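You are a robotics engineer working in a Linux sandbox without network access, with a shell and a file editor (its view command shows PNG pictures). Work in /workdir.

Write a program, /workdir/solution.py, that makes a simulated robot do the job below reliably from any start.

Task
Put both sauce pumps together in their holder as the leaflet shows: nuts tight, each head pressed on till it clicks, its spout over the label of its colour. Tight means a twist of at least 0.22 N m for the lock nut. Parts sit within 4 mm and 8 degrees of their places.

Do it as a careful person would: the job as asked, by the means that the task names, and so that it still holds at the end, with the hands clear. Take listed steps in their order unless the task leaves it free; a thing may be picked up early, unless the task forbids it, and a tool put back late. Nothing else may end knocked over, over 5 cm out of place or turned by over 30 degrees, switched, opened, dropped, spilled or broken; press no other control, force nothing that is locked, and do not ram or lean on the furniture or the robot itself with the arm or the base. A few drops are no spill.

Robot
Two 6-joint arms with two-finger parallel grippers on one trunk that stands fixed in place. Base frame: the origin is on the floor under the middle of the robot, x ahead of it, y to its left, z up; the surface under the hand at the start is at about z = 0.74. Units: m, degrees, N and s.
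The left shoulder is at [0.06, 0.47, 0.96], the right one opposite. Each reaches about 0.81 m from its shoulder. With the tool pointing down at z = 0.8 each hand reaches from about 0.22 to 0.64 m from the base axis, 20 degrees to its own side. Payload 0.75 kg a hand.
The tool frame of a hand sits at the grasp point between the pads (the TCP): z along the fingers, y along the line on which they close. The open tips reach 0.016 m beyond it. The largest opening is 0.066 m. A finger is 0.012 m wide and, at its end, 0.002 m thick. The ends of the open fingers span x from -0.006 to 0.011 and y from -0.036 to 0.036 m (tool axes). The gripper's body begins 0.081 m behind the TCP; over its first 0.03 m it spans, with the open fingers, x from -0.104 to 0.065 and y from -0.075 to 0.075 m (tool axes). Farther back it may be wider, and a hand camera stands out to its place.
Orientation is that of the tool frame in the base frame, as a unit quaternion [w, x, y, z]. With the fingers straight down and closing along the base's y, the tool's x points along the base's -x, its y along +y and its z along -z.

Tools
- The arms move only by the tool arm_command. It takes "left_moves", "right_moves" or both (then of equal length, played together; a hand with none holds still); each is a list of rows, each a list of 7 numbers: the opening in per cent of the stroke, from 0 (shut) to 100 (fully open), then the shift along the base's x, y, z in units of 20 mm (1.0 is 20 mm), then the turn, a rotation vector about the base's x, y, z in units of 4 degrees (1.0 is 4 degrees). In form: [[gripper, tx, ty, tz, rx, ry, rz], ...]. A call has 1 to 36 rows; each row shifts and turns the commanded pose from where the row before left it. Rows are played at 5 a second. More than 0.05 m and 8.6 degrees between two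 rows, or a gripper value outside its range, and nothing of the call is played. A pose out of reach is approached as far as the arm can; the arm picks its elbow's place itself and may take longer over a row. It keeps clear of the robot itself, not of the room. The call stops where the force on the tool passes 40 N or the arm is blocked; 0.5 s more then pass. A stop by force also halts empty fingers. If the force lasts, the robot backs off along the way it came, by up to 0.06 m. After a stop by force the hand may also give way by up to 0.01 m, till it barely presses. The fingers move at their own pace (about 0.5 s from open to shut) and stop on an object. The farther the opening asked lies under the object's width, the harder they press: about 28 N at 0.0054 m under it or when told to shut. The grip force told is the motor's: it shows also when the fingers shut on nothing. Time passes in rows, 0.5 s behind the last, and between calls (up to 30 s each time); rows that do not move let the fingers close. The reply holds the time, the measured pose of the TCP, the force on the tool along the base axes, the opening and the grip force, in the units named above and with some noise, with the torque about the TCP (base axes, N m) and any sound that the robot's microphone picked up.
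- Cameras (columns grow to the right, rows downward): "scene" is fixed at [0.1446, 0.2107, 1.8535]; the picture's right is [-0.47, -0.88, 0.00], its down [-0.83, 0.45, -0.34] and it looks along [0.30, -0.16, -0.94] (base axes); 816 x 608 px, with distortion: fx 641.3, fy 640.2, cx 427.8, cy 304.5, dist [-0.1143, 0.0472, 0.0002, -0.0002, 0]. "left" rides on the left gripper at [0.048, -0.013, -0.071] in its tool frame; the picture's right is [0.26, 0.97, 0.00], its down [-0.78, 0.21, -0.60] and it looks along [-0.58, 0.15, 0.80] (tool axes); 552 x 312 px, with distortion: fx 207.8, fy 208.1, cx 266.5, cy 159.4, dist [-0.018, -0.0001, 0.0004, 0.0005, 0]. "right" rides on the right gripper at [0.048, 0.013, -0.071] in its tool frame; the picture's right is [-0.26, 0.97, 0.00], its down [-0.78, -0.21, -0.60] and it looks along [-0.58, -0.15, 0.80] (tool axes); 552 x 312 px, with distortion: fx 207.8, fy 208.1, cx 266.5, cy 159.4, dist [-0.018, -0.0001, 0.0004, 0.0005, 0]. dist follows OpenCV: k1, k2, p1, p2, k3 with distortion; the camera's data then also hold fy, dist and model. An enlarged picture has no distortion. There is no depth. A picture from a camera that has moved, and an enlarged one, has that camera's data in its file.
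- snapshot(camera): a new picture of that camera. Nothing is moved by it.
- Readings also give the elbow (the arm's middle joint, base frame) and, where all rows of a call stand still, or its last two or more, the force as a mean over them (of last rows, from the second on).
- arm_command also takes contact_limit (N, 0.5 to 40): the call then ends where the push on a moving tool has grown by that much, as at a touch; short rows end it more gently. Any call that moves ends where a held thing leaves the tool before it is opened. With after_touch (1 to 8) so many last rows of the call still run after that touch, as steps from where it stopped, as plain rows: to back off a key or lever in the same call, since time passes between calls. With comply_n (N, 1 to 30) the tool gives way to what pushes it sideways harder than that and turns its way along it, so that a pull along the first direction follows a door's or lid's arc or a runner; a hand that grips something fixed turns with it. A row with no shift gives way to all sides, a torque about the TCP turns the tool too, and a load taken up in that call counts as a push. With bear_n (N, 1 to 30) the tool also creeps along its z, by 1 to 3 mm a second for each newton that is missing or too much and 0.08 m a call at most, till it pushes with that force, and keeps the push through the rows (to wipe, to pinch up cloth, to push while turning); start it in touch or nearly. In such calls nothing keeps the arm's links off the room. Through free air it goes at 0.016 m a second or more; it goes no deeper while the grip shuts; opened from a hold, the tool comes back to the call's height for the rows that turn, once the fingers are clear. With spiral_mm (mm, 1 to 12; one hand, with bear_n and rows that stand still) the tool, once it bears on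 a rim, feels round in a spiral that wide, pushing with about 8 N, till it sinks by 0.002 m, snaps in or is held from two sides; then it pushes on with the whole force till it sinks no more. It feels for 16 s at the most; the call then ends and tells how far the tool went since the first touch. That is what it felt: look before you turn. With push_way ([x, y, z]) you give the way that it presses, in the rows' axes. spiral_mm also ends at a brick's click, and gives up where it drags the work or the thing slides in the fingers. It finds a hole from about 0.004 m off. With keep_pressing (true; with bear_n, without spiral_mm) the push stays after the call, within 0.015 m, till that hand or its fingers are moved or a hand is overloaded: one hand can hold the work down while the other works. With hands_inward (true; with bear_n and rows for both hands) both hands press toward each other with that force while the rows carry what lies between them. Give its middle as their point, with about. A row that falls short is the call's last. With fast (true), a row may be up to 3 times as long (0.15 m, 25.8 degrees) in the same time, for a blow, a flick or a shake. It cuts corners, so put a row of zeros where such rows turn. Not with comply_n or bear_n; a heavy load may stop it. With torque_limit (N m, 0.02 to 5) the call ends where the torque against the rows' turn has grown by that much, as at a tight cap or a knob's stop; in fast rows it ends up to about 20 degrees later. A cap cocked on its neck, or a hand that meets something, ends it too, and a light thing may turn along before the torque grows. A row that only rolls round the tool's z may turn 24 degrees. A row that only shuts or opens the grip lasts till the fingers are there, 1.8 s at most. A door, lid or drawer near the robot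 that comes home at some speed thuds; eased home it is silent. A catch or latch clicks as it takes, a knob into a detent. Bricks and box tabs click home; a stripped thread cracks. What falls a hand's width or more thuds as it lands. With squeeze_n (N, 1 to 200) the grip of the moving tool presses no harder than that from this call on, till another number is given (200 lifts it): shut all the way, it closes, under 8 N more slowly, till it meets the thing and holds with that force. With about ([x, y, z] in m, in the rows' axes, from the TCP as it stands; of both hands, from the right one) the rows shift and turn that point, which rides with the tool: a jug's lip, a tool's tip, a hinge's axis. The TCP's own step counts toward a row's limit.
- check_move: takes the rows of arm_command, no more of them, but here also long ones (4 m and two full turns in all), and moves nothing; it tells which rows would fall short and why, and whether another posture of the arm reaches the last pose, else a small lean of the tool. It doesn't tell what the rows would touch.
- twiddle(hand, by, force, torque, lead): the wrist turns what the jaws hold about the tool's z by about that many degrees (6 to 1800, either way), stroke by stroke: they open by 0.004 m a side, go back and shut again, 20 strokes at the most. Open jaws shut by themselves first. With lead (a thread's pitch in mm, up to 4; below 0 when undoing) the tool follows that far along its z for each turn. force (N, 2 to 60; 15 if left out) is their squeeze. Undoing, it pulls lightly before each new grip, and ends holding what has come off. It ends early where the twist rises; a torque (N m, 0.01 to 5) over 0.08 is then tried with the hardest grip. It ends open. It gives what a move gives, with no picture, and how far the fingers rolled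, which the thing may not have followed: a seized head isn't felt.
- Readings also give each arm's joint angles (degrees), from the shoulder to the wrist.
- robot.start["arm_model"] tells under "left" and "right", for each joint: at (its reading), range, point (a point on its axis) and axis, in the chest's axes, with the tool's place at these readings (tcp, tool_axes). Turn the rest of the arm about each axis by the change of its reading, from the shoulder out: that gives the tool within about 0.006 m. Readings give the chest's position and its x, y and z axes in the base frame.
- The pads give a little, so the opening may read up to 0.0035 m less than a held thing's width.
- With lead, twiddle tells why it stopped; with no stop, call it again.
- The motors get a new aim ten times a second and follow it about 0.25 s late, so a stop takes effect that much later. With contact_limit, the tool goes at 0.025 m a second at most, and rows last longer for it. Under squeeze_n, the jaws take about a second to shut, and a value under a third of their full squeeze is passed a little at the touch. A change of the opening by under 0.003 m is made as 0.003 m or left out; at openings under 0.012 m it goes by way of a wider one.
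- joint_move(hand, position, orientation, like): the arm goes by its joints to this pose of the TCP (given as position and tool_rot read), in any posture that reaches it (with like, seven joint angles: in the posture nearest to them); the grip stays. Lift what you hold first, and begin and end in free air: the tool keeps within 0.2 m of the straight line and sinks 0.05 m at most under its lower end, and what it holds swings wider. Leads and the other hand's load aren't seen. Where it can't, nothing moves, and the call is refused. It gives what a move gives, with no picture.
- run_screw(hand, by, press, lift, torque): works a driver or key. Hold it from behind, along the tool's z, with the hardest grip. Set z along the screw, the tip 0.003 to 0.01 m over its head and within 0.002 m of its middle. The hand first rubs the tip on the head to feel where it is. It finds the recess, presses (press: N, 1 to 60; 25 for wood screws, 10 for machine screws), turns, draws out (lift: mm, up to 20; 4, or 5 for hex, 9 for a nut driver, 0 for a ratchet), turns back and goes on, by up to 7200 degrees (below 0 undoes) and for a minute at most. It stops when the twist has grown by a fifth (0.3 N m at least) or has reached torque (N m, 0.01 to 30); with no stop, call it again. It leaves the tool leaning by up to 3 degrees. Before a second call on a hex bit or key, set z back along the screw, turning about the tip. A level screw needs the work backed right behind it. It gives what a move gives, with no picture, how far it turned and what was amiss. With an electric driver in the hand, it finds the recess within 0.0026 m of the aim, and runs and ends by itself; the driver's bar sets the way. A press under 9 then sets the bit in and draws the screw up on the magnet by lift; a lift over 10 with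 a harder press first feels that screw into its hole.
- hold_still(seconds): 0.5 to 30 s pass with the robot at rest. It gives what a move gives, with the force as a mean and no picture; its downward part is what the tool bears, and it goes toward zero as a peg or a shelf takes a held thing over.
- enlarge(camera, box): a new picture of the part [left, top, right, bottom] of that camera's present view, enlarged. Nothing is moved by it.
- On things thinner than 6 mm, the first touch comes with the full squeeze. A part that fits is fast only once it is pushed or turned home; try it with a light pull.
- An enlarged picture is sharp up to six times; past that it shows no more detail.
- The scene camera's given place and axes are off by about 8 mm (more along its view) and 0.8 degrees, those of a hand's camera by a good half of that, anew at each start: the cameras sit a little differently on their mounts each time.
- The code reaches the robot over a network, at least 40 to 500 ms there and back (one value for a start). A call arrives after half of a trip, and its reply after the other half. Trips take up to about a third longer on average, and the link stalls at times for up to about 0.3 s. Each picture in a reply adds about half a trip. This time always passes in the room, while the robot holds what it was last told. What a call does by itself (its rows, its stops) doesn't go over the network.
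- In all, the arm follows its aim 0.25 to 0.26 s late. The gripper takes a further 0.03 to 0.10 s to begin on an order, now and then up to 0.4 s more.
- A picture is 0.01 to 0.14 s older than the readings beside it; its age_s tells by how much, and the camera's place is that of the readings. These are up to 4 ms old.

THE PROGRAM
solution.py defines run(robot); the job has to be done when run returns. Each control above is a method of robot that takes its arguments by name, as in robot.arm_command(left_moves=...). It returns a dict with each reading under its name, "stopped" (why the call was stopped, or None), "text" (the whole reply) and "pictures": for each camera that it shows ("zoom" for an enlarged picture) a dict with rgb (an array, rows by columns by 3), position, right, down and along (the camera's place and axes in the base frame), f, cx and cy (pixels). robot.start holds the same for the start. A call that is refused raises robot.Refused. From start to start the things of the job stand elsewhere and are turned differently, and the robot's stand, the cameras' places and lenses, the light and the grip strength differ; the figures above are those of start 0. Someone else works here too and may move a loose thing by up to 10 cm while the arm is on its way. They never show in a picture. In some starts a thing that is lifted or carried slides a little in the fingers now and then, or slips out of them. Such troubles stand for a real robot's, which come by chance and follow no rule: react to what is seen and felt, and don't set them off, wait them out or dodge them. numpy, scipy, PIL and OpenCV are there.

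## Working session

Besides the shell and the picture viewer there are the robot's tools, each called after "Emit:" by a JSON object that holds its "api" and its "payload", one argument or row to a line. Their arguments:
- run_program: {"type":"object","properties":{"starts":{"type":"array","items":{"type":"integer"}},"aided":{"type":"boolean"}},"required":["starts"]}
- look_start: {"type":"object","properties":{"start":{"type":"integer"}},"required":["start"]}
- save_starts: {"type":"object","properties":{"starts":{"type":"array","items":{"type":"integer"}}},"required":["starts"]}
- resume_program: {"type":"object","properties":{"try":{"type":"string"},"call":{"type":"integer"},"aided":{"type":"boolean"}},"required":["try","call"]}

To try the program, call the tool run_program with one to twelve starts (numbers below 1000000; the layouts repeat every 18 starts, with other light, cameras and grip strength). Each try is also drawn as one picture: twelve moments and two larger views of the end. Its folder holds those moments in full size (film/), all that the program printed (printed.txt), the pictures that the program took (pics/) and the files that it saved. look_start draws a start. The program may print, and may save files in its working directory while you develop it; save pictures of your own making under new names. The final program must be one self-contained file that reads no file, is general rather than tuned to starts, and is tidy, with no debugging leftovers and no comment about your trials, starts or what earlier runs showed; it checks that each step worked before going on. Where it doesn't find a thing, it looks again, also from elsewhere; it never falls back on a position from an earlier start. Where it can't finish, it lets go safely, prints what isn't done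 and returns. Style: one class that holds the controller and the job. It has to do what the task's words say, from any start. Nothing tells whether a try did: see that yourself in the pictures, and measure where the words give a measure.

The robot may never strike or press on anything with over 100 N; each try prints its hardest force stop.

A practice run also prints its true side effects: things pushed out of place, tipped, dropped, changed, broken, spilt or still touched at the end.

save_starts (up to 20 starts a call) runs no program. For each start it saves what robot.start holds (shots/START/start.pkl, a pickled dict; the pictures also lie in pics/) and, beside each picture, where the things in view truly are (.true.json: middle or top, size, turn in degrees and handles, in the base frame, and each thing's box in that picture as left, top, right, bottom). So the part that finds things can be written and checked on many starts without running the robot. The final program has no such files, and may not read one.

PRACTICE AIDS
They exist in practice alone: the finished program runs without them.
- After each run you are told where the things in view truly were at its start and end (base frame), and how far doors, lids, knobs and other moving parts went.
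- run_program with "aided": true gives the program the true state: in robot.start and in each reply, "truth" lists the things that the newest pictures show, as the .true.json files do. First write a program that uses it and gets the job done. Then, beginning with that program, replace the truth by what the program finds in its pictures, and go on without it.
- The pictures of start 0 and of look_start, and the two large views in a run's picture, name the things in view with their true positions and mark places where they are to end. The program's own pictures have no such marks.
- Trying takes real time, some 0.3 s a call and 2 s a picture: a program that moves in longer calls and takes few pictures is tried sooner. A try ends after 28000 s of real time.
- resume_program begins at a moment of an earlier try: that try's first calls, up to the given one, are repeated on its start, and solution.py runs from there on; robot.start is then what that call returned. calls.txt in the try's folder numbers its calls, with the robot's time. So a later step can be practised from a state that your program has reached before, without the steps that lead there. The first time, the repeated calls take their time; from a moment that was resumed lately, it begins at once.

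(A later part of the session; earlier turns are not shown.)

```bash
cd /workdir && cat src/d_ctl.py
```

```text
# ---------------------------------------------------------------- how each part is handled

def way(guide, mouth, release, bed, rest, height, depth, gape, widths, play, tilts=(25, 20, 30, 35, 40),
        squeeze=200, grasp=.0012, fit=.001):
    """A part meets its guide at the height mouth, is let go at release and ends at rest on its bed.

    It is gripped at its own height, depth beyond the TCP, and then parts the fingers by widths.
    Once in place it has some play: across, up, in tilt and in spin."""
    return Record(guide=guide, mouth=mouth, travel=mouth - release, bed=bed, rest=rest, height=height, depth=depth,
                  gape=gape, widths=widths, play=np.array(play) * [.001, .001, DEG, DEG], tilts=np.array(tilts) * DEG,
                  squeeze=squeeze, grasp=grasp, fit=fit)


HEAD = way('plunger', .1, .092, 'plunger', .0905, .019, .012, .056, (.031, .041), (.6, 1.5, 2.5, 4), (30, 25, 35, 40), fit=.0007)
WAYS = {
    'jar': way('holder', .095, .012, 'holder', .012, .102, .004, .02, (.0008, .006), (1.1, .2, .15, 1.2),
               (20, 10, 30, 40, 50), grasp=.0015, fit=.0015),
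    'cover': way('jar', .11, .099, 'jar', .101, .023, .01, .06, (.036, .044), (.8, .2, .15, 1)),
    'barrel': way('cover', .031, -.08, 'cover', -.0855, .1215, .008, .056, (.036, .043), (.5, .3, .2, 0),
                  (25, 20, 30, 35, 40, 45)),
    'ball': way('barrel', .126, .126, 'barrel', .003, .008, .0155, .03, (.011, .0175), (.5, .5, 0, 0), (0, 10, 20),
                squeeze=10, grasp=.0006, fit=.0015),
    'spring': way('barrel', .126, .098, 'barrel', .028, .05, .008, .04, (.018, .027), (.5, .5, .3, 0),
                  squeeze=6, grasp=.0008, fit=.0007),
    'plunger': way('barrel', .126, .09, 'barrel', .088, .06, .006, .026, (.006, .012), (.3, 1, 1, 0)),
    'nut': way('plunger', .079, .022, 'cover', .0295, .016, .01, .066, (.046, .054), (.5, .7, .4, 0), fit=.0007),
    'collar': way('plunger', .1, .048, 'plunger', .043, .009, .0145, .04, (.017, .024), (.4, .7, .7, 0),
                  grasp=.0008, fit=.0007),
    'red head': HEAD,
    'yellow head': HEAD,
}


def spare_grip(kind, point, width, depth, axis=UP):
    """A grip across axis for a part that has fallen over. It leaves the usual grip free for the other hand."""
    return Record(point=point, axis=axis, depth=depth, gape=min(width + .016, .066), widths=(width - .006, width + .003),
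                  squeeze=WAYS[kind].squeeze, grasp=.001)


SPARE_GRIPS = {
    'barrel': [spare_grip('barrel', UP * z, .032, .011) for z in (.06, .035, .08)],
    'spring': [spare_grip('spring', UP * z, .024, .011) for z in (.012, .022)],
    'plunger': [spare_grip('plunger', UP * .0085, .025, .012), spare_grip('plunger', UP * .032, .01, .014)],
    'nut': [spare_grip('nut', UP * .007, .052, .013)],
    'collar': [spare_grip('collar', UP * .006, .022, .014)],
    **{kind: [spare_grip(kind, (x, 0, .018), .01, .0145, heading(0.)) for x in (.05, .04)] for kind in ('red head', 'yellow head')},
}
STEPS = ('jar', 'cover', 'barrel', 'ball', 'spring', 'plunger', 'nut', 'collar', 'head')
SEARCH_ORDER = ('jar', 'cover', 'barrel', 'nut', 'ball', 'collar', 'red head', 'yellow head', 'plunger', 'spring')
PITCH, NUT_SEAT, TWIST = .003, .0205, .34
PRESSES = (4, 8, 12, 15, 18, 21, 24, 26.5, 29, 31, 33, 35)
SPOUT_WAY, SPOUT_ASIDE = -np.pi / 2, 45 * DEG
HOLDER_MIDDLE, FOOT_RADIUS, TRUNK = (0, -.014, 0), .14, .145
DRAGGING_FORCE, PUSHING_FORCE = 10, 14
SIDES = ((0., (-.122, 0, .045), .035), (np.pi / 2, (0, -.0615, .045), .08),
         (np.pi, (.122, 0, .045), .035), (-np.pi / 2, (0, .0615, .045), .08))
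WALLS = ([((x, y, .088), np.pi / 2) for x in (-.1145, 0, .1145) for y in (-.025, 0, .025)]
         + [((x, y, .088), 0.) for x in (-.08, -.06, -.04, .04, .06, .08) for y in (-.054, .054)])

# How far a thing may unexpectedly have moved: across, up, in tilt and in spin.
SLIDE = (.003, .005, 4 * DEG, 3 * DEG)
STILL = (.0005, .0005, 1 * DEG, .5 * DEG)
NUDGE = (.002, .0005, .3 * DEG, 2 * DEG)
STUCK = (.002, .006, 2.5 * DEG, 3 * DEG)
FALLEN = (.004, .004, 6 * DEG, 6 * DEG)

REACH = .598
STRAY = np.square([.0015] * 3 + [.3 * DEG] * 3)
SAGGING = [1, 2, 4]
FINEST_STEP = np.array([.015, .03, .05, .08, .06, .15]) * DEG
PAD = np.array([.002, 0, 0])
MEETING_PLACES = ((.36, 0, 1.1), (.43, 0, 1.1))
WORKTOP, MIDDLE_OF_WORKTOP = (.22, .72, -.62, .62), (.32, .58, -.11, .15)
SURVEY = ((.24, .47, 1.03, 0, 0), (.25, .27, 1.03, -15, 0), (.27, .16, 1.02, 60, 5), (.36, .10, 1.02, 55, 18),
          (.40, .16, 1.03, 25, 12), (.44, .30, 1.01, 20, 28), (.42, .38, 1.03, -5, 10), (.36, .22, 1.02, -65, 5))
SURVEY_SHIFTS = (0., .03, -.03)


# ---------------------------------------------------------------- the controller and the job

class PumpFitter:
    """Sees, moves and does the job. A step that goes wrong raises RuntimeError and is tried again."""

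    def __init__(self, robot):
        self.robot = robot
        self.doubt = np.zeros((0, 0))
        self.things, self.pumps, self.done, self.parts = [], [], [], {}
        self.holder = self.trays = self.view = None
        self.stop, self.sounds, self.twist = '', '', {}
        self.arms = self.left, self.right = self.new_arm('left', 1), self.new_arm('right', -1)
        self.read(robot.start)

    # ------------------------------------------------------------ what is known, and how well

    def new_slot(self, sigmas):
        first = len(self.doubt)
        self.doubt = block_diag(self.doubt, np.diag(np.square(sigmas)))
        return np.arange(first, len(self.doubt))

    def new_arm(self, name, side):
        start = self.robot.start
        given, picture = start['arm_model'][name], start['pictures'][name]
        chest = pose(start['chest position'], Rotation.from_matrix(np.array(start['chest axes']).T).as_matrix())
        tool = chest @ pose(given['tcp'], Rotation.from_matrix(np.array(given['tool_axes']).T).as_matrix())
        rest, mount = np.array(given['at'])[JOINTS] * DEG, inv(tool) @ camera_pose(picture)
        return Record(kind='arm', name=name, side=side, tool=tool, rest=rest, q=rest, lens=picture, given_mount=mount,
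                      points=apply(chest, np.array(given['point'])[JOINTS]),
                      axes=unit(np.array(given['axis'])[JOINTS] @ chest[:3, :3].T),
                      offsets=np.zeros(6), offset_slot=self.new_slot([2.2 * DEG] * 6),
                      sag=np.zeros(6), sag_slot=self.new_slot([.2 * DEG] * 3),
                      mount=mount, mount_slot=self.new_slot([.003, .003, .008] + [.5 * DEG] * 3),
                      stray=np.eye(4), stray_slot=self.new_slot(np.sqrt(STRAY)),
                      lag=np.zeros(6), width=.066, opening=.066, load=None, grip=None, taken_at=None)

    def new_thing(self, kind, shape=None):
        """A thing's pose T is taken in the frame of what it is on: an arm, another thing or None for the base."""
        thing = Record(kind=kind, shape=shape or MODELS[kind], T=np.eye(4), on=None, slot=self.new_slot([0] * 6),
                       lost=True, home=None)
        self.things.append(thing)
        return thing

    def reset(self, slot, variances, keep=0.):
        self.doubt[slot] *= keep
        self.doubt[:, slot] *= keep
        self.doubt[slot, slot] += variances

    def suppose(self, thing, T, slack, on=None):
        """Take the thing to be at T, give or take slack, whatever was known of it."""
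        thing.T, thing.on, thing.lost = inv(self.where(on)) @ T, on, False
        self.loosen(thing, slack, 0.)

    def loosen(self, thing, slack, keep=1.):
        across, up, tilt, spin = slack
        self.reset(thing.slot, np.square([across, across, up, tilt, tilt, spin * bool(thing.shape.period)]), keep)

    def jostle(self, pump, keep=.6):
        """The holder may have been nudged, and the parts in it may have moved within their play."""
        self.loosen(self.holder, (.0007, .0001, .03 * DEG, .3 * DEG))
        for part in pump.parts.values():
            if part.home is not None:
                if 'head' in part.kind:
                    part.home = pose(part.home[:3, 3], yaw=bearing(part.T[:, 0]))
                part.T = between(part.home, part.T, keep)
                self.loosen(part, np.sqrt(1 - keep ** 2) * WAYS[part.kind].play, keep)

    def forget_stray(self, arm, keep=0.):
        """The part of an arm's error that no constant explains fades as its posture changes."""
        arm.stray = small(keep * gap(arm.stray, np.eye(4)))
        self.reset(arm.stray_slot, (1 - keep ** 2) * STRAY, keep)

    def remember(self):
        return self.doubt.copy(), [(item, dict(vars(item))) for item in (*self.arms, *self.things)]

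    def recall(self, memory):
        self.doubt = memory[0].copy()
        for item, state in memory[1]:
            vars(item).update(state)

    def correct(self, change):
        for arm in self.arms:
            arm.offsets = arm.offsets + change[arm.offset_slot]
            arm.sag = arm.sag + change[arm.sag_slot] @ np.eye(6)[SAGGING]
            arm.mount = arm.mount @ small(change[arm.mount_slot])
            arm.stray = arm.stray @ small(change[arm.stray_slot])
        for thing in self.things:
            thing.T = thing.T @ small(change[thing.slot])

    def bias(self, arm, q):
        return arm.offsets + arm.sag * loads(arm, q)

    def tool(self, arm, q=None):
        """Where the tool truly is."""
        q = arm.q if q is None else q
        return chain(arm, q + self.bias(arm, q))[0] @ arm.stray

    def where(self, item):
        if item is None:
            return np.eye(4)
        return self.tool(item) if item.kind == 'arm' else self.where(item.on) @ item.T

    def tool_sway(self, arm, q, pivot):
        """How the tool's pose, taken about pivot, depends on all the unknowns."""
        T, points, axes = chain(arm, q + self.bias(arm, q))
        J = np.zeros((6, len(self.doubt)))
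        J[:, arm.offset_slot] = jacobian(points, axes, pivot)
        J[:, arm.sag_slot] = (J[:, arm.offset_slot] * loads(arm, q))[:, SAGGING]
        J[:, arm.stray_slot] = lever(T, pivot)
        return J

    def seen_sway(self, view, thing, pivot):
        """The same for a thing's pose as the view shows it."""
        J = -self.tool_sway(view.arm, view.q, pivot)
        J[:, view.arm.mount_slot] = -lever(view.T, pivot)
        while thing is not None and thing.kind != 'arm':
            J[:, thing.slot] = lever(self.where(thing), pivot)
            thing = thing.on
        return J if thing is None else J + self.tool_sway(thing, thing.q, pivot)

    # ------------------------------------------------------------ seeing

    def other(self, arm):
        return self.left if arm is self.right else self.right

    def photograph(self, arm, points=None, finest=.00018):
        """A picture by the arm's camera, enlarged round the points if there are any."""
        lens = arm.lens
        size = np.array(lens['rgb'].shape[1::-1], float)
        low, high = np.zeros(2), size
        if points is not None:
            c = apply(inv(self.tool(arm) @ arm.mount), points)
            slope = np.clip(c[:, :2] / np.maximum(c[:, 2:], .01), -1.4, 1.4)
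            uv = lens['f'] * slope * (1 + lens['dist'][0] * norm(slope)[:, None] ** 2) + [lens['cx'], lens['cy']]
            share = max((np.ptp(uv, axis=0) / size).max(), finest * lens['f'] / max(np.median(c[:, 2]), .01), 1 / 6)
            half = size * min(share, 1) / 2
            middle = np.clip((uv.min(0) + uv.max(0)) / 2, half, size - half)
            low, high = middle - half, middle + half
        reply = self.robot.enlarge(camera=arm.name, box=[int(round(v)) for v in (*low, *high)])
        view = new_view(reply['pictures']['zoom'])
        self.moved(arm, solve(arm, view.T @ inv(arm.given_mount), arm.q))
        view.arm, view.q = arm, arm.q
        self.place_view(view)
        for hand in self.arms:
            for corners in finger_hulls(hand.width):
                blank_out(view, apply(self.tool(hand), corners), .0006 if hand is arm else .002)
        return view

    def place_view(self, view):
        view.T = self.tool(view.arm, view.q) @ view.arm.mount
        return view

    def bodies(self, but=()):
        return [(thing.shape, self.where(thing)) for thing in self.things
                if not thing.lost and all(thing is not other for other in but)]

    def measure(self, view, thing):
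        """Fit the thing in the view, within what is known of both."""
        T, eye = self.where(thing), self.place_view(view).T[:3, 3]
        floor = thing.shape.sunk - 1e-6 if thing.on is None else -1.
        P, _ = edges(thing.shape, T, eye, floor=floor)
        if not len(P):
            return None
        others = [(shape, F) for shape, F in self.bodies([thing]) if in_the_way(shape, F, P, eye)]
        P = P[unhidden(P, eye, others)]
        if len(P) < 12:
            return None
        pivot, size, rough = P.mean(0), norm(P - P.mean(0)).max() + .001, thing.shape.rough
        J, ray = self.seen_sway(view, thing, pivot), pivot - eye
        blur = block_diag(np.outer(ray, ray) * (.004 + .7 * rough / size) ** 2 + np.eye(3) * rough ** 2,
                          np.eye(3) * (rough / size + .001) ** 2)
        before = J @ self.doubt @ J.T + blur
        view = softened(view) if thing.shape.wiry else view
        result = fit(view, lambda M: edges(thing.shape, M @ T, eye, others, floor), pivot, before)
        if result is None or result.count < 12 or result.surprise > 5:
            return None
        result.support /= thing.shape.plain
        result.J, result.before, result.merit = J, before, result.support - .006 * result.surprise ** 2
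        return result

    def sight(self, view, thing, loose=None, slack=None):
        """Fit the thing in the view and learn from a good fit. Gives the share of its edges that show.

        Where the fit is doubtful, try also whether the thing loose has moved by as much as slack."""
        result = self.measure(view, thing)
        if loose is not None and (result is None or result.merit < .88):
            known = self.doubt.copy()
            self.loosen(loose, slack)
            if thing.on is not view.arm:
                self.reset(view.arm.stray_slot, 2 * STRAY, 1.)
            moved = self.measure(view, thing)
            if moved and moved.count >= 20 and moved.merit > max(result.merit + .05 if result else 0, SEEN):
                log('      moved', thing.kind, result and (round(float(result.support), 2), round(float(result.surprise), 1)))
                result = moved
            else:
                self.doubt = known
        self.last_fit = result  # log
        if result is None:
            return 0.
        if result.support >= SEEN:
            gain = np.linalg.solve(result.before, result.J @ self.doubt).T
            self.correct(gain @ result.step)
            self.doubt -= gain @ (result.before - result.spread) @ gain.T
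        return result.support

    def look(self, arm, things, points=None, slack=None):
        """Take a picture of the things and fit them. Gives for each the share of it seen, or 0 if too little.

        With slack, the last of them may be that far from where it is thought to be."""
        if points is None:
            points = np.concatenate([self.points_of(thing) for thing in things])
        view = self.view = self.photograph(arm, widened(points, .012))
        seen = []
        for thing in things:
            if slack is not None and thing is things[-1]:
                doubt = thing, slack
            elif thing.on is not None and thing.on.kind == 'arm':
                doubt = thing, SLIDE if thing.on is arm or thing.kind == 'spring' else STILL
            else:
                doubt = thing if thing.on is None else self.holder, NUDGE
            before = self.where(thing)  # log
            support = self.sight(view, thing, *doubt)
            seen.append(support * (support >= SEEN))
            log_look(self, arm, thing, before)
        save(self, view)
        return seen

    def points_of(self, thing):
        return apply(self.where(thing), shape_points(thing.shape))

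    def find_mount(self, arm):
        """Learn where the camera sits from the outline of its own fingers."""
        fingers = self.new_thing('fingers', fingers_model(arm.width))
        fingers.on = arm
        for points in (None, self.points_of(fingers)):
            view = self.photograph(arm, points)
            view.blind = bordered(0 * view.blind)
            level = np.percentile(view.image.max(2), 75)
            view.image = np.minimum(view.image, .5 * level) * 200 / level
            self.sight(view, fingers)
        self.things.pop()

    # ------------------------------------------------------------ moving

    def moved(self, arm, q):
        self.forget_stray(arm, np.exp(-norm((q - arm.q)[:5]) / (50 * DEG)))
        arm.lag, arm.q = arm.lag - (q - arm.q), q

    def read(self, reply):
        """Take in a reply. Position, orientation and joint angles are each rounded, so use all three."""
        weights = np.r_[[1 / .00005] * 3, [1 / (.035 * DEG)] * 9]
        for arm in self.arms:
            w, *xyz = reply[arm.name + '_tool_rot']
            T = pose(reply[arm.name + '_position'], Rotation.from_quat([*xyz, w]).as_matrix())
            q = np.array(reply[arm.name + '_joint angles'])[JOINTS] * DEG
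            F, points, axes = chain(arm, q)
            J = np.r_[jacobian(points, axes, F[:3, 3]), np.eye(6)] * weights[:, None]
            self.moved(arm, q + np.linalg.lstsq(J, np.r_[gap(T, F), np.zeros(6)] * weights, rcond=None)[0])
            arm.width = reply[arm.name + '_grip_width']
        lines = reply.get('text', '').splitlines()
        self.stop = reply.get('stopped') or ' '.join(text for text in lines if 'would meet' in text)
        self.twist = {arm.name: reply[arm.name + '_wrist_torque'][2] for arm in self.arms}
        self.sounds += ' '.join(text for text in lines if text.startswith('heard'))
        log_reply(self, reply)

    def joints_for(self, arm, G, q):
        """The readings at which the tool is truly at G."""
        true = solve(arm, G @ inv(arm.stray), q + self.bias(arm, q))
        return true - self.bias(arm, true - self.bias(arm, q))

    def play(self, arm, aims, rest=1, **options):
        """Lead the arm's command through the joint angles aims."""
        rows, last = [], command(arm, arm.q + arm.lag)
        grip = float(np.clip(arm.opening / .066 * 100, 0, 100))
        for q in aims:
            T = command(arm, q)
            step, last = gap(T, last), T
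            n = int(max(norm(step[:3]) / .048, norm(step[3:]) / (8.3 * DEG))) + 1
            rows += [[grip, *(step[:3] / .02 / n).tolist(), *(step[3:] / (4 * DEG) / n).tolist()]] * n
        rows += [[grip, 0, 0, 0, 0, 0, 0]] * rest
        if len(aims):
            arm.lag = aims[-1] - arm.q
        for first in range(0, len(rows), 36):
            self.read(self.robot.arm_command(**{arm.name + '_moves': rows[first:first + 36]}, **options))
            if self.stop:
                arm.lag = np.zeros(6)
                break
        part = arm.load
        if part is not None and arm.width < arm.grip.widths[0]:
            part.T, part.on, part.lost, arm.load = self.where(part), None, True, None
            raise RuntimeError(f'the {part.kind} slipped out of the fingers')

    def path_to(self, arm, goal, q, pace, least=4):
        """Joint angles along the straight way from q to the true tool pose goal, easing in and out."""
        T, path = self.tool(arm, q), [q]
        miss = gap(goal, T)
        for s in eased(max(least, int(1.5 * max(norm(miss[:3]), norm(miss[3:]) * .3) / pace) + 1)):
            path.append(self.joints_for(arm, between(T, goal, s), path[-1]))
        return path[1:]

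    def follow(self, arm, path, trust=1., resume=2, **options):
        """Take the joints along the path, going on where a held thing has only slid in the fingers.

        A joint moves only when its command leads it by its friction band, so the command is given
        that lead on the way and loses it at the end. What the joints then fall short by is put
        down to the lead, as far as trust says; it has to be 0 where something may be touched."""
        path = np.array([arm.q, *path])
        path = np.where(abs(path - arm.q).max(0) > FINEST_STEP, path, arm.q)
        aims, lead = [], arm.lag
        for before, q in zip(path, path[1:]):
            sense = np.sign(q - before) * (abs(q - before) > 1e-6)
            new = np.where(sense != 0, sense * friction(arm, q), lead)
            if norm(new - lead) > DEG and norm(q - before) < 2 * DEG:
                aims.append(before + new)
            lead = new
            aims.append(q + lead)
        self.play(arm, aims + [q + lead, q + lead, q], rest=0, **options)
        arm.lag = arm.lag * (1 - trust * (abs(path - path[0]).max(0) > 0))
        if 'left the tool' in self.stop and resume:
            self.play(arm, [], rest=2)
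            self.follow(arm, path[norm(path - arm.q).argmin():], trust, resume - 1, **options)

    def glide(self, arm, *goals, pace=.04, **options):
        """Go straight from one true tool pose to the next."""
        path = [arm.q]
        for goal in goals:
            path += self.path_to(arm, goal, path[-1], pace)
        self.follow(arm, path[1:], **options)

    def approach(self, arm, G, height=.005, **options):
        """Come down to G with each joint from the same side as ever, so that its errors repeat."""
        q = self.joints_for(arm, G, arm.q)
        high = self.joints_for(arm, raised(G, height), q)
        sense = np.where(abs(q - high) > 10 * DEG * height, np.sign(q - high), 1)
        back = high - sense * .3 * DEG
        high = np.where(sense * (q - high) < 0, q, high)
        path = [arm.q + (back - arm.q) * s for s in (.3, .8, 1)] + [back + (high - back) * s for s in (.5, 1)]
        self.follow(arm, path + [high + (q - high) * s for s in (.35, .7, .9, 1)], **options)

    def settle_at(self, arm, goal, across, up, tip=np.eye(4)):
        """Bring the tool to goal() till its point tip is off by less than so much across and up."""
        for tries in range(7):
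            miss = gap(goal() @ tip, self.tool(arm) @ tip)
            if max(norm(miss[:2]) / across, abs(miss[2]) / up, norm(miss[3:]) / DEG) < 1 + .15 * max(tries - 3, 0):
                break
            self.approach(arm, goal(), trust=max(.8 - .2 * tries, .4))
            if self.stop:
                raise RuntimeError(f'the {arm.name} hand met something')

    def bear(self, arm, q, force, point):
        """Command the soft joints so far beyond q that the tool, held there, pushes at point with force."""
        _, points, axes = chain(arm, q + self.bias(arm, q))
        first, last = arm.q + arm.lag, q + force @ jacobian(points, axes, point)[:3] / STIFFNESS
        self.play(arm, [first + (last - first) * s for s in eased(4 + int(norm(last - first) / (3 * DEG)))], rest=2)

    def set_grip(self, arm, opening, **options):
        """Open or shut the fingers and wait till they rest."""
        arm.opening = opening
        self.play(arm, [], rest=3 + 3 * (options.get('squeeze_n', 200) < 200), **options)
        for _ in range(4 * (opening == 0)):
            before = arm.width
            self.play(arm, [])
            if abs(arm.width - before) < .0004:
                break

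    # ------------------------------------------------------------ ways through the room

    def radial(self, arm, point):
        return bearing(point - arm.points[1])

    def room(self, arm, G, width=None, bodies=None):
        """How near the hand at G, with what it holds, comes to anything."""
        points = [hand_points(round(arm.opening if width is None else width, 3))]
        if arm.load is not None:
            points.append(apply(arm.load.T, shape_points(arm.load.shape)))
        return clearance(apply(G, np.concatenate(points)), self.bodies([arm.load]) if bodies is None else bodies)

    def strain(self, arm, G):
        """A cost that grows as G nears the end of the arm's reach, or twists or straightens its wrist."""
        far, bend = stretch(arm, G), wrist_bend(arm, G)
        twist = wrap(facing(G) - self.radial(arm, G[:3, 3]))
        return ((max(far - .56, .25 - far, 0) / .03) ** 2 + 100 * (far > REACH)
                + (twist / (60 * DEG)) ** 2 + (twist / (85 * DEG)) ** 8
                + (max(.08 - bend[0], 0) / .04) ** 2 + (max(.32 - norm(bend), 0) / .08) ** 2)

    def within_reach(self, arm, G):
        out = apply(G, [0, 0, -.2]) - arm.points[1]
        return pose(-unit(out * [1, 1, 0]) * 1.1 * max(norm(out) - REACH, 0)) @ G

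    def travel(self, arm, G):
        """Go to G, over whatever is in the way."""
        F, bodies = self.tool(arm), self.bodies([arm.load])
        n = 2 + int(norm(gap(G, F) * [1, 1, 1, .2, .2, .2]) / .02)
        wanted = [(s, min(.025, .02 * n * min(s, 1 - s))) for s in np.arange(1, n) / n]
        ends = [F, G]
        for z in np.arange(min(F[2, 3], G[2, 3]), 1.13, .015):
            ends = [self.within_reach(arm, raised(T, max(z - T[2, 3], 0))) for T in (F, G)]
            if all(self.room(arm, between(*ends, s), bodies=bodies) > least for s, least in wanted):
                break
        self.glide(arm, *[T for T, near in zip(ends, (F, G)) if norm(gap(T, near)) > .002], G)
        if self.stop:
            raise RuntimeError(f'the {arm.name} arm was stopped on its way')

    def rise(self, arm, height, **options):
        self.glide(arm, self.within_reach(arm, raised(self.tool(arm), height)), **options)

    def park(self, arm):
        G = aimed((.33, .40 * arm.side, 1.04), 0, 10 * DEG)
        if norm(gap(G, self.tool(arm))[:3]) > .03:
            self.travel(arm, G)

    def watch(self, arm, point, across, slopes=(15, 25, 35), distance=.3):
        """Have the arm's camera look at point, as nearly at right angles to the bearing across as may be."""
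        bodies, options = self.bodies([self.other(arm).load]), []
        for yaw in self.radial(arm, point) + np.arange(-50, 51, 10) * DEG:
            for slope in np.array(slopes) * DEG:
                eye = point + distance * (UP * np.sin(slope) - heading(yaw) * np.cos(slope))
                G = aimed(eye, yaw, 55 * DEG - slope) @ pose(-arm.mount[:3, 3])
                ray = point + UP * .005 + np.outer(np.linspace(.15, .6, 10), eye - point)
                cost = self.strain(arm, G) + 4 * np.cos(yaw - across) ** 2 + slope
                cost += max(.03 - clearance(ray, bodies), 0) / .01 + 100 * (self.room(arm, G, .066, bodies) < .025)
                options.append((cost, G))
        G = best(options)
        if norm(gap(G, self.tool(arm)) * [1, 1, 1, .2, .2, .2]) > .02:
            arm.opening = .066
            self.travel(arm, G)
```

```bash
cd /workdir && cat src/e_job.py; sed -n 1,290p src/e2_job.py
```

```text
    # ------------------------------------------------------------ finding the things

    def survey(self, arms, shift=0.):
        """Pictures of the worktop from many places, all of them shifted by so much."""
        views = []
        for arm in arms:
            self.park(self.other(arm))
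            for x, y, z, yaw, tilt in SURVEY:
                self.travel(arm, aimed((x + shift, (y + shift) * arm.side, z), -(yaw * DEG + 5 * shift) * arm.side, tilt * DEG))
                views.append(self.photograph(arm))
            self.park(arm)
        return views

    def study(self, views, thing):
        """Fit the thing in pictures taken earlier. Gives its supports in those that show it."""
        supports = []
        for view in views:
            if shows(view, project(self.place_view(view), self.points_of(thing))).mean() > .25:
                self.forget_stray(view.arm)
                supports.append(self.sight(view, thing))
                self.forget_stray(view.arm)
        return np.array(supports)

    def find_holder(self, views, area):
        """Look through the views for the holder. Its drip tray tells its front from its back."""
        holder = self.holder
        holder.lost = True
        middle = spots('', .1, TABLE + .06, 24)[0][1] + (np.mean(area[:2]), np.mean(area[2:]), 0)
        central = sorted(views, key=lambda view: -shows(view, project(view, middle)).sum())[:4]
        guesses = [(merit, T, view) for view in central
                   for merit, T in scan([self.place_view(view)], holder.shape, area, TABLE)[:1]]
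        before, options = self.remember(), []
        for _, T, first in sorted(guesses, key=lambda guess: -guess[0]):
            order = sorted(views, key=lambda view: (view.arm is not first.arm, norm(view.q - first.q)))
            for yaw in (0, np.pi):
                self.recall(before)
                self.suppose(holder, T @ pose(yaw=yaw), (.02, .0005, .001, 5 * DEG))
                supports = self.study(order, holder)
                front = matched([self.place_view(view) for view in views], DRIP_TRAY, holder.T, others=self.bodies(), unseen=.4)
                log('holder', supports, front, holder.T[:3, 3] * 1000, bearing(holder.T[:, 0]) / DEG)
                if (supports >= SEEN).sum() >= 2:
                    options.append((-supports.mean() - .7 * front[0], self.remember()))
            if any(cost < -1.15 for cost, _ in options):
                break
        self.recall(best(options) if options else before)

    def has_room(self, part, T):
        """Whether the part at T would be clear of all that is known."""
        outside, others = shape_points(part.shape), self.bodies([part])
        inside = (outside + outside.mean(0)) / 2
        return clearance(apply(T, outside), others) > -.004 and clearance(apply(T, inside), others) > .002

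    def guess(self, kind, views, area, rest=UPRIGHT):
        return scan([self.place_view(view) for view in views], MODELS[kind], area, TRAY - .001, self.bodies(), rest)

    def sightings(self, part, guesses, views, rest=UPRIGHT):
        """Fit a lost part at the likeliest guesses. Each good fit gives a cost, and a pose with what is then known."""
        part.shape = shape = MODELS[part.kind]
        before, options = self.remember(), []
        for T in [T for _, T in guesses if self.has_room(part, T)][:5]:
            sure = rest is UPRIGHT and on_tray(views, shape, T)
            if rest is UPRIGHT:
                self.suppose(part, raised(T, .001 if sure else -.002), (.004, .0004 if sure else .0025, .2 * DEG, 5 * DEG))
            else:
                self.suppose(part, T, FALLEN)
            supports = self.study(sorted(views, key=lambda view: norm(view.T[:3, 3] - T[:3, 3])), part)
            colour = tinted([self.place_view(view) for view in views], colours(shape, part.T), part.T)[0]
            score = np.sort(supports)[-4:].sum() / np.clip(len(supports), 2, 4) * min(1, colour / .5)
            log(part.kind, supports, 'colour %.2f score %.2f' % (colour, score), part.T[:3, 3] * 1000, sure, round(lean(part.T) / DEG))
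            good = score > SEEN and self.has_room(part, part.T)
            if good:
                options.append((-score - .15 * sure, (part.T, self.remember())))
            self.recall(before)
            if good and score > .75 and sure:
                break
        return options

    def find_parts(self, kind, views, area):
        """Look through the views for the parts of that kind that have not been found yet."""
        lost = [part for part in self.parts[kind] if part.lost]
        guesses = self.guess(kind, views, area) if lost else []
        for part in lost:
            options = self.sightings(part, guesses, views)
            if options:
                self.recall(best(options)[1])

    def read_labels(self, views):
        """Tell the pumps by their labels. Where these don't show they are as in the leaflet: red on the left."""
        fronts = [view for view in views if apply(inv(self.holder.T), self.place_view(view).T[:3, 3])[1] < -.1]
        redness = {x: tinted(fronts, [('red', P)], self.holder.T)[0] - tinted(fronts, [('yellow', P)], self.holder.T)[0]
                   for x, P in LABELS.items()}
        log('labels', redness)
        red = .06 if redness[.06] > redness[-.06] + .2 else -.06
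        self.pumps = [Record(x=x, colour='red' if x == red else 'yellow', parts={}) for x in LABELS]

    def find_trays(self, views):
        """Note points on the blue trays round the holder."""
        steps = np.arange(-.3, .3, .006)
        grid = np.stack(np.meshgrid(steps, steps, [.006]), -1).reshape(-1, 3) + self.holder.T[:3, 3]
        self.trays = grid[tinted([self.place_view(view) for view in views], spots('blue', 0, 0, 1), np.eye(4), grid) > .35]

    def find_all(self):
        for arm in self.arms:
            self.park(arm)
        for arm in self.arms:
            self.find_mount(arm)
        self.holder = self.new_thing('holder')
        self.parts = {kind: [self.new_thing(kind) for _ in range(1 if 'head' in kind else 2)] for kind in SEARCH_ORDER}
        for shift in SURVEY_SHIFTS:
            views = self.survey(self.arms, shift)
            if self.holder.lost:
                self.find_holder(views, WORKTOP if shift else MIDDLE_OF_WORKTOP)
            for kind in SEARCH_ORDER:
                arm = self.arm_for(kind)
                area = (.26, .65, *sorted((.1 * arm.side, .57 * arm.side)))
                self.find_parts(kind, [view for view in views if view.arm is arm], WORKTOP if shift else area)
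            missing = sorted({thing.kind for thing in self.things if thing.lost})
            if not missing:
                self.holder.home = self.holder.T
                self.read_labels(views)
                self.find_trays(views)
                return
        raise RuntimeError('not found: ' + ', '.join(missing))

    def nearer_arm(self, point):
        return best((norm(point - arm.points[1]), arm) for arm in self.arms)

    def find_coils(self, view, spring):
        """From near by a spring shows its wire. Find where that begins."""
        options = []
        for phase in np.arange(16) * np.pi / 8:
            spring.shape = spring_model(phase)
            result = self.measure(view, spring)
            options.append((-result.merit if result else 0, phase))
        log('      coils', np.array([o[0] for o in options]))
        spring.phase = best(options)
        spring.shape = spring_model(spring.phase)

    def examine(self, part, T, rest):
        """See from two sides and near by whether the part is at T, and whether it rests that way or another."""
        self.suppose(part, T, FALLEN)
        points, views = self.points_of(part), []
        middle = (points.min(0) + points.max(0)) / 2
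        arm = self.nearer_arm(middle)
        for aside in (55 * DEG, -55 * DEG):
            self.watch(arm, middle, self.radial(arm, middle) + aside, (45, 55, 65), .18 + part.shape.extent)
            views.append(self.photograph(arm, widened(points, .02)))
        before, options = self.remember(), []
        for yaw, other in product((0, np.pi), rests(part.kind)):
            self.recall(before)
            self.suppose(part, T @ inv(rest) @ pose(yaw=yaw) @ other, NUDGE if other is UPRIGHT else FALLEN)
            if part.kind == 'spring':
                self.find_coils(views[0], part)
            supports = self.study(views, part)
            log('  examine', supports, part.T[:3, 3] * 1000, round(lean(part.T) / DEG), truth_of(self, part))
            if supports.sum() > 2 * CONFIRMED:
                options.append((-supports.mean() - .03 * (other is UPRIGHT), self.remember()))
        self.recall(best(options) if options else before)
        for view in views:  # log
            save(self, self.place_view(view), view is views[0])
        part.lost = not options

    def find_again(self, part, attempt):
        """Look for a lost part, standing or fallen over, first round its last place. Tells whether it was found."""
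        last = part.T
        plans = (([self.nearer_arm(last[:3, 3])], area_round(last)), (self.arms, WORKTOP))
        for round_, (arms, area) in enumerate(plans, attempt):
            views = self.survey(arms, SURVEY_SHIFTS[round_ % 3])
            options = [(cost, T, rest) for rest in rests(part.kind)
                       for cost, (T, _) in self.sightings(part, self.guess(part.kind, views, area, rest), views, rest)]
            for _, T, rest in sorted(options, key=lambda option: option[0])[:4]:
                self.examine(part, T, rest)
                if not part.lost:
                    return True
        part.T = last
        return False

    def check_holder(self, arm):
        """Have the arm see that the holder is where it is thought to be, or else find it again."""
        self.park(self.other(arm))
        self.watch(arm, self.holder.T[:3, 3] + UP * .1, self.radial(arm, self.holder.T[:3, 3]) + np.pi / 2)
        if self.look(arm, [self.holder], slack=(.008, .0005, .1 * DEG, 4 * DEG))[0] > .8:
            return
        for shift in SURVEY_SHIFTS:
            self.find_holder(self.survey([arm], shift), WORKTOP if shift else area_round(self.holder.T))
            if not self.holder.lost:
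                return
        raise RuntimeError('the holder was not found again')

    # ------------------------------------------------------------ bringing the holder within reach

    def overreach(self, T, limit):
        """How far the pockets of the holder at T lie beyond that distance from the shoulders."""
        pockets = apply(T, [(pump.x, 0, 0) for pump in self.pumps])
        return max(0, *(norm((pockets - arm.points[1])[:, :2]).max() - limit for arm in self.arms))

    def effort(self, arm, G, shift, force):
        """A cost for shoving by shift from the tool pose G with that force.

        The soft arm's command has to run ahead of it, but neither too far nor into the trunk."""
        cost = self.strain(arm, G) + self.strain(arm, pose(shift) @ G)
        if cost > 20:
            return 100
        q = self.joints_for(arm, pose(shift) @ G, arm.q)
        J = jacobian(*chain(arm, q)[1:], G[:3, 3] + shift)[:3]
        lead = J @ (force * unit(shift) @ J / STIFFNESS)
        rear = apply(G, np.r_[hand_points(0.), [[0, 0, -.2]]])[:, 0].min() + min(shift[0] + lead[0], -.005)
        return cost + (max(norm(lead) - .055, 0) / .006) ** 2 + (max(TRUNK - rear, 0) / .005) ** 2 + 100 * (q[1] > 66 * DEG)

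    def shove(self, arm, shift, lift=0.):
        """Move the hand, and the holder with it, by shift with just the force that this takes.

        Lifting a gripped wall a little takes weight off the holder's foot. Gives the shift made."""
        start, way, made, push, up = self.tool(arm), unit(shift), np.zeros(3), 2., 1000 * lift
        for _ in range(45):
            ahead = min(made @ way + .01, norm(shift))
            G = pose(ahead * way + lift * UP) @ start
            self.bear(arm, self.joints_for(arm, G, arm.q), push * way + up * UP, G[:3, 3])
            log('   shove %.1f %.1f' % (push, up), gap(self.tool(arm), start) * S, self.reply[arm.name + '_force'], arm.lag / DEG)
            made = (self.tool(arm) - start)[:3, 3]
            push, up = push + 80 * (ahead - made @ way), np.clip(up + 400 * (lift - made[2]), 0, 4000 * lift)
            if made @ way > norm(shift) - .005 or push > 22 or self.stop:
                break
        self.bear(arm, self.joints_for(arm, raised(self.tool(arm), -lift), arm.q), np.zeros(3), self.tool(arm)[:3, 3])
        return made * [1, 1, 0]

    def holder_moved(self, arm, T):
        """The arm has moved the holder to about T. Have the other one see where it is."""
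        self.suppose(self.holder, T, (.008, .0003, .03 * DEG, 5 * DEG))
        self.check_holder(self.other(arm))

    def way_home(self, T):
        """The shift and the turn that would take the holder from T back to where it stood."""
        home = self.holder.home
        return (apply(home, HOLDER_MIDDLE) - apply(T, HOLDER_MIDDLE)) * [1, 1, 0], gap(home, T)[5]

    def misplaced(self, T):
        """How far the holder at T is out of place, a turn of 30 degrees counting as 0.05."""
        shift, angle = self.way_home(T)
        return np.hypot(norm(shift), .05 * angle / (30 * DEG))

    def free_way(self):
        """A test of whether the holder gets to a pose without coming near the trays or the loose parts."""
        holder = self.holder
        taken = np.concatenate([self.trays, *(self.points_of(thing) for thing in self.things[1:] if thing.on is None)])
        least = min(.012, clearance(taken, [(holder.shape, holder.T)])) - .001
        return lambda T: all(clearance(taken, [(holder.shape, between(holder.T, T, s))]) > least for s in (1, .5))

    def plan_drag(self):
        """The least shift that brings the pockets within reach and is easy to undo."""
        T, steps, free = self.holder.T, np.arange(-.136, .137, .008), self.free_way()
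        sideways = heading(wrap(bearing(T[:, 0]), np.pi / 2) + np.pi / 2)
        room_behind = max(self.points_of(self.holder)[:, 0].min() - .26, .001)

        def cost(shift):
            end = pose(shift) @ T
            return norm(shift) + 5 * self.overreach(end, .685) + 3 * max(abs(self.way_home(end)[0] @ sideways) - .03, 0)
        shifts = sorted(np.stack(np.meshgrid(steps, steps, [0.]), -1).reshape(-1, 3), key=cost)
        return next((shift for shift in shifts if shift[0] > -room_behind and free(pose(shift) @ T)), np.zeros(3))

    def drag(self, shift, tired):
        """Take the holder by a wall and pull it by shift, if may be not with the tired arm. Gives the arm used."""
        holder, options = self.holder, []
        for arm, (point, along), tilt in product(self.arms, WALLS, np.array([25, 35, 45]) * DEG):
            for hold in (aimed(point, yaw, tilt, .004) for yaw in (along, along + np.pi)):
                G, lever_arm = holder.T @ hold, holder.T[:3, :3] @ point
                cost = self.strain(arm, raised(G, .03)) + self.effort(arm, G, shift, DRAGGING_FORCE) + tilt + 3 * (arm is tired)
                cost += (np.cross(lever_arm, unit(shift))[2] / .015) ** 2 - 20 * lever_arm @ unit(shift)
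                cost += 100 * (self.room(arm, pose(shift) @ G, .05, self.bodies([holder])) < .015)
                options.append((cost, (arm, hold)))
        arm, hold = best(options)
        log('drag', shift * 1000, arm.name, hold[:3, 3] * 1000, min(o[0] for o in options))
        self.park(self.other(arm))
        arm.opening = .05
        self.travel(arm, raised(holder.T @ hold, .04))
        self.look(arm, [holder])
        self.glide(arm, raised(holder.T @ hold, .006))
        self.settle_at(arm, lambda: holder.T @ hold, .002, .004)
        self.set_grip(arm, 0, squeeze_n=200)
        made = self.shove(arm, shift, lift=.004) if .01 < arm.width < .03 else np.zeros(3)
        self.set_grip(arm, .05)
        self.rise(arm, .06)
        self.holder_moved(arm, pose(made) @ holder.T)
        log('dragged', made * 1000, gap(holder.T, holder.home) * S, truth_of(self, holder), self.overreach(holder.T, .6))
        return arm

    def draw_holder_near(self):
        """Pull the holder no farther than it takes for both arms to reach both pockets."""
        arm = None
        for _ in range(4):
            shift = self.plan_drag() if self.overreach(self.holder.T, .694) else np.zeros(3)
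            if norm(shift) < .01:
                break
            arm = self.drag(shift, arm)
        if self.overreach(self.holder.T, .71):
            raise RuntimeError('the holder could not be brought within reach')

    def pushed(self, point, shift):
        """Where the holder ends when that point is pushed by shift, and the share of its friction that this takes."""
        middle = apply(self.holder.T, HOLDER_MIDDLE)
        aside = np.cross(point - middle, unit(shift))[2] / FOOT_RADIUS
        share = 1 / np.hypot(1, aside)
        return about(middle, np.r_[shift, 0, 0, norm(shift) * aside / FOOT_RADIUS] * share ** 2) @ self.holder.T, share

    def plan_push(self, friction):
        """The arm, tool pose, point and shift of the push that brings the holder nearest to its place.

        The fingertips slide on the holder's sides, so it can only be pushed square to one of them."""
        T, others, free, options = self.holder.T, self.bodies([self.holder]), self.free_way(), [(100, None)]
        for (inward, middle, span), aside, length in product(SIDES, (-1, -.5, 0, .5, 1), (.025, .05, .08)):
            way = T[:3, :3] @ heading(inward)
            point = apply(T, middle) + aside * span * np.cross(UP, way)
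            end, share = self.pushed(point, length * way)
            if self.misplaced(end) > self.misplaced(T) - .15 * length or not free(end):
                continue
            for swerve, tilt in product(np.arange(-45, 46, 15) * DEG, np.arange(20, 61, 10) * DEG):
                G = aimed(point - .008 * way, bearing(way) + swerve, tilt, .0183) @ pose(-PAD)
                hand = apply(G, hand_points(0.))
                if clearance(hand, self.bodies()) > .002 and clearance(hand, others) > .012:
                    cost = 100 * self.misplaced(end) + swerve ** 2 + tilt
                    options += [(cost + self.effort(arm, G, length * way, share * friction), (arm, G, point, length * way))
                                for arm in self.arms]
        if best(options):  # log
            arm, G, point, shift = best(options)  # log
            log('  touch', arm.name, shift * 1000, apply(inv(T), point) * 1000, round(facing(G) / DEG), round(180 - lean(G) / DEG), min(o[0] for o in options), self.effort(arm, G, shift, friction * self.pushed(point, shift)[1]))
        return best(options)

    def push_holder_back(self):
        """Push the holder with shut fingers till it stands near where it stood."""
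        holder, friction = self.holder, PUSHING_FORCE
        for _ in range(7):
            log('push back', self.way_home(holder.T)[0] * 1000, self.way_home(holder.T)[1] / DEG)
            plan = self.misplaced(holder.T) > .043 and self.plan_push(friction)
            if not plan:
                return
            (arm, G, point, shift), planned = plan, holder.T
            way = unit(shift)
            self.check_holder(arm)
            G = pose(-.008 * way) @ holder.T @ inv(planned) @ G
            arm.opening = 0
            self.travel(arm, raised(G, .07))
            self.glide(arm, G, pace=.012)
            if self.stop:
                raise RuntimeError(f'the {arm.name} hand met something beside the holder')
            made = max(self.shove(arm, shift + .016 * way) @ way - .014, .001)
            friction *= 1.15 if made < norm(shift) / 2 else 1
            self.glide(arm, raised(pose(-.02 * way) @ self.tool(arm), .02))
            self.set_grip(arm, .066)
            expected = self.pushed(point, made * way)[0]  # log
            self.holder_moved(arm, self.pushed(point, made * way)[0])
            log('pushed', made, gap(holder.T, expected) * S, truth_of(self, holder))

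    # ------------------------------------------------------------ taking a part

    def arm_for(self, kind):
        return self.left if kind in ('jar', 'cover') else self.right

    def grasp(self, kind, yaw, tilt):
        """The tool pose, in a round part's frame, that has the part between the middles of the pads."""
        return aimed(UP * WAYS[kind].height, yaw, tilt, WAYS[kind].depth) @ pose(-PAD)

    def holds(self, kind):
        """Tool poses, in the part's frame, at which it may be taken, each with a cost."""
        way, yaws = WAYS[kind], np.arange(0, 360, 10) * DEG
        if kind == 'jar':
            return [(3 * abs(tilt - way.tilts[0]), pose(yaw=yaw) @ aimed((0, side, way.height), 0, tilt, way.depth))
                    for yaw, side, tilt in product(yaws[::9], (-.0443, .0443), way.tilts)]
        return [(3 * abs(tilt - way.tilts[0]), self.grasp(kind, yaw, tilt))
                for yaw, tilt in product(yaws, way.tilts) if 'head' not in kind or abs(wrap(yaw, np.pi)) < SPOUT_ASIDE]

    def placing(self, arm, kind, pump, hold, known):
        """The best turn for setting a part in with that hold, after its cost. Costs are kept in known."""
        way, seat, options = WAYS[kind], self.seat(kind, pump), []
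        others = self.bodies([arm.load, self.holder, *pump.parts.values()])
        for yaw in np.arange(0, 360, 90 if kind in ('jar', 'cover') else 10) * DEG:
            G = seat @ pose(yaw=yaw) @ hold
            key = tuple(np.round(G[:3] * 500).astype(int).flat)
            if key not in known:
                known[key] = max(self.strain(arm, raised(G, .014)), self.strain(arm, raised(G, -way.travel)))
                if known[key] < 120:
                    near = clearance(apply(raised(G, -way.travel), hand_points(way.gape)), others)
                    known[key] += (max(.02 - near, 0) / .006) ** 2
            left_to_turn = abs(wrap(yaw - SPOUT_WAY)) if 'head' in kind else 0
            options.append((known[key] + min(5 * left_to_turn, .6) + .2 * left_to_turn, yaw))
        return min(options)

    def choose_hold(self, arm, parts, pump, attempt):
        """The handiest of the parts and the hold for it, if there is any. Later attempts lean to other holds."""
        options, known, chance = [(100, None)], {}, np.random.default_rng(attempt)
        for part in parts:
            way, others = WAYS[part.kind], self.bodies([part, *(pump.parts.values() if self.over_seat(part, pump) else ())])
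            for cost, hold in self.holds(part.kind):
                G = part.T @ hold
                cost += max(self.strain(arm, G), self.strain(arm, raised(G, .04))) + min(attempt, 2) * .4 * chance.random()
                if cost < 20:
                    near = min(self.room(arm, raised(G, up), way.gape, others) for up in (0, .03))
                    cost += (max(.015 - near, 0) / .005) ** 2
                    cost += self.placing(arm, part.kind, pump, hold, known)[0] if part.kind != 'ball' else 8 * lean(-hold)
                    options.append((cost + 100 * (near < .002), (part, hold)))
        log('  hold cost %.1f' % min(o[0] for o in options), arm.name)
        return best(options)

    def over_seat(self, part, pump):
        return norm(gap(self.where(part), self.seat(part.kind, pump))[:2]) < .02

    def confirm(self, arm, part, least_colour):
        """See that the part still stands where the hand is going."""
        memory = self.remember()
        support = self.look(arm, [part])[0]
        colour = tinted([self.view], colours(part.shape, part.T), part.T)[0]
        log('      colour %.2f' % colour)
        if support < CONFIRMED or colour < least_colour:
            self.recall(memory)
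            part.lost = True
            raise RuntimeError(f'the {part.kind} is not where it was')

    def shut_on(self, arm, part, grip, goal):
        """Bring the open fingers to goal(0) round the part, shut them and feel that they have it."""
        higher = 0.
        for _ in range(4):
            self.settle_at(arm, lambda: goal(higher), grip.grasp, 2 * grip.grasp)
            self.set_grip(arm, 0, squeeze_n=grip.squeeze)
            log('  shut', arm.width, self.reply[arm.name + '_finger_force'], gap(self.tool(arm), goal(0)) * S)
            on_its_cup = part.kind == 'ball' and arm.width > grip.widths[1]
            if not on_its_cup:
                break
            higher = gap(self.tool(arm), goal(0))[2] + .0016
            self.set_grip(arm, grip.gape)
        if not grip.widths[0] < arm.width < grip.widths[1]:
            raise RuntimeError(f'the fingers missed the {part.kind}')
        arm.load, arm.grip, arm.taken_at = part, grip, self.tool(arm)
        self.suppose(part, self.where(part), (.0015, .001, 2 * DEG, 2 * DEG), arm)
        if part.kind == 'spring' and grip is WAYS['spring']:
            part.shape = spring_model(part.phase, held=True)
            self.loosen(part, (.0015, 0, 2 * DEG, 0))

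    def pick(self, arm, part, hold, grip, pump):
        def goal(height):
            return raised(part.T @ hold, height)
        if norm(gap(self.tool(self.other(arm)), goal(0))[:2]) < .17:
            self.park(self.other(arm))
        arm.opening = grip.gape
        self.travel(arm, self.within_reach(arm, goal(.04)))
        self.loosen(part, (.002, 0, 0, 2 * DEG))
        if part.kind == 'spring':
            self.find_coils(self.photograph(arm, widened(self.points_of(part), .012)), part)
        self.confirm(arm, part, .25)
        self.glide(arm, goal(.02), goal(.008))
        self.confirm(arm, part, 0)
        self.shut_on(arm, part, grip, goal)
        self.lift_clear(arm, pump)
        self.look(arm, [part])
        if part.kind == 'ball':
            middle, known = apply(part.T, UP * .008), {}
            frames = [pose(middle, aimed(middle, 0, tilt * DEG)[:3, :3].T) @ pose(UP * -.008) for tilt in (25, 30, 35, 40)]
            part.T = best((self.placing(arm, 'ball', pump, inv(T), known)[0] - 3 * lean(T), T) for T in frames)
            self.loosen(part, (.001, .001, 0, 0), 0.)

    def lift_clear(self, arm, pump):
        """Lift the held part straight off its stand, or out of the pump."""
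        part = arm.load
        depth = gap(self.seat(part.kind, pump), self.where(part))[2]
        self.rise(arm, max(depth + .018, .005) if self.over_seat(part, pump) else .035, pace=.015)

    def take(self, kind, pump, attempt):
        """Pick up a part of that kind: if may be one that stands upright, and with the usual hand."""
        usual, parts = self.arm_for(kind), [part for part in self.parts[kind] if part.home is None]
        parts = [part for part in parts if not part.lost or self.find_again(part, attempt)]
        if not parts:
            raise LookupError(f'the {kind} was not found again')
        standing = [part for part in parts if lean(part.T) < 30 * DEG]
        standing = [part for part in standing if self.over_seat(part, pump)] or standing
        for arm in (usual, self.other(usual)):
            choice = self.choose_hold(arm, standing, pump, attempt)
            if choice:
                if norm(gap(self.tool(self.other(arm)), self.holder.T)[:2]) < .17:
                    self.park(self.other(arm))
                return self.pick(arm, *choice, WAYS[kind], pump)
```

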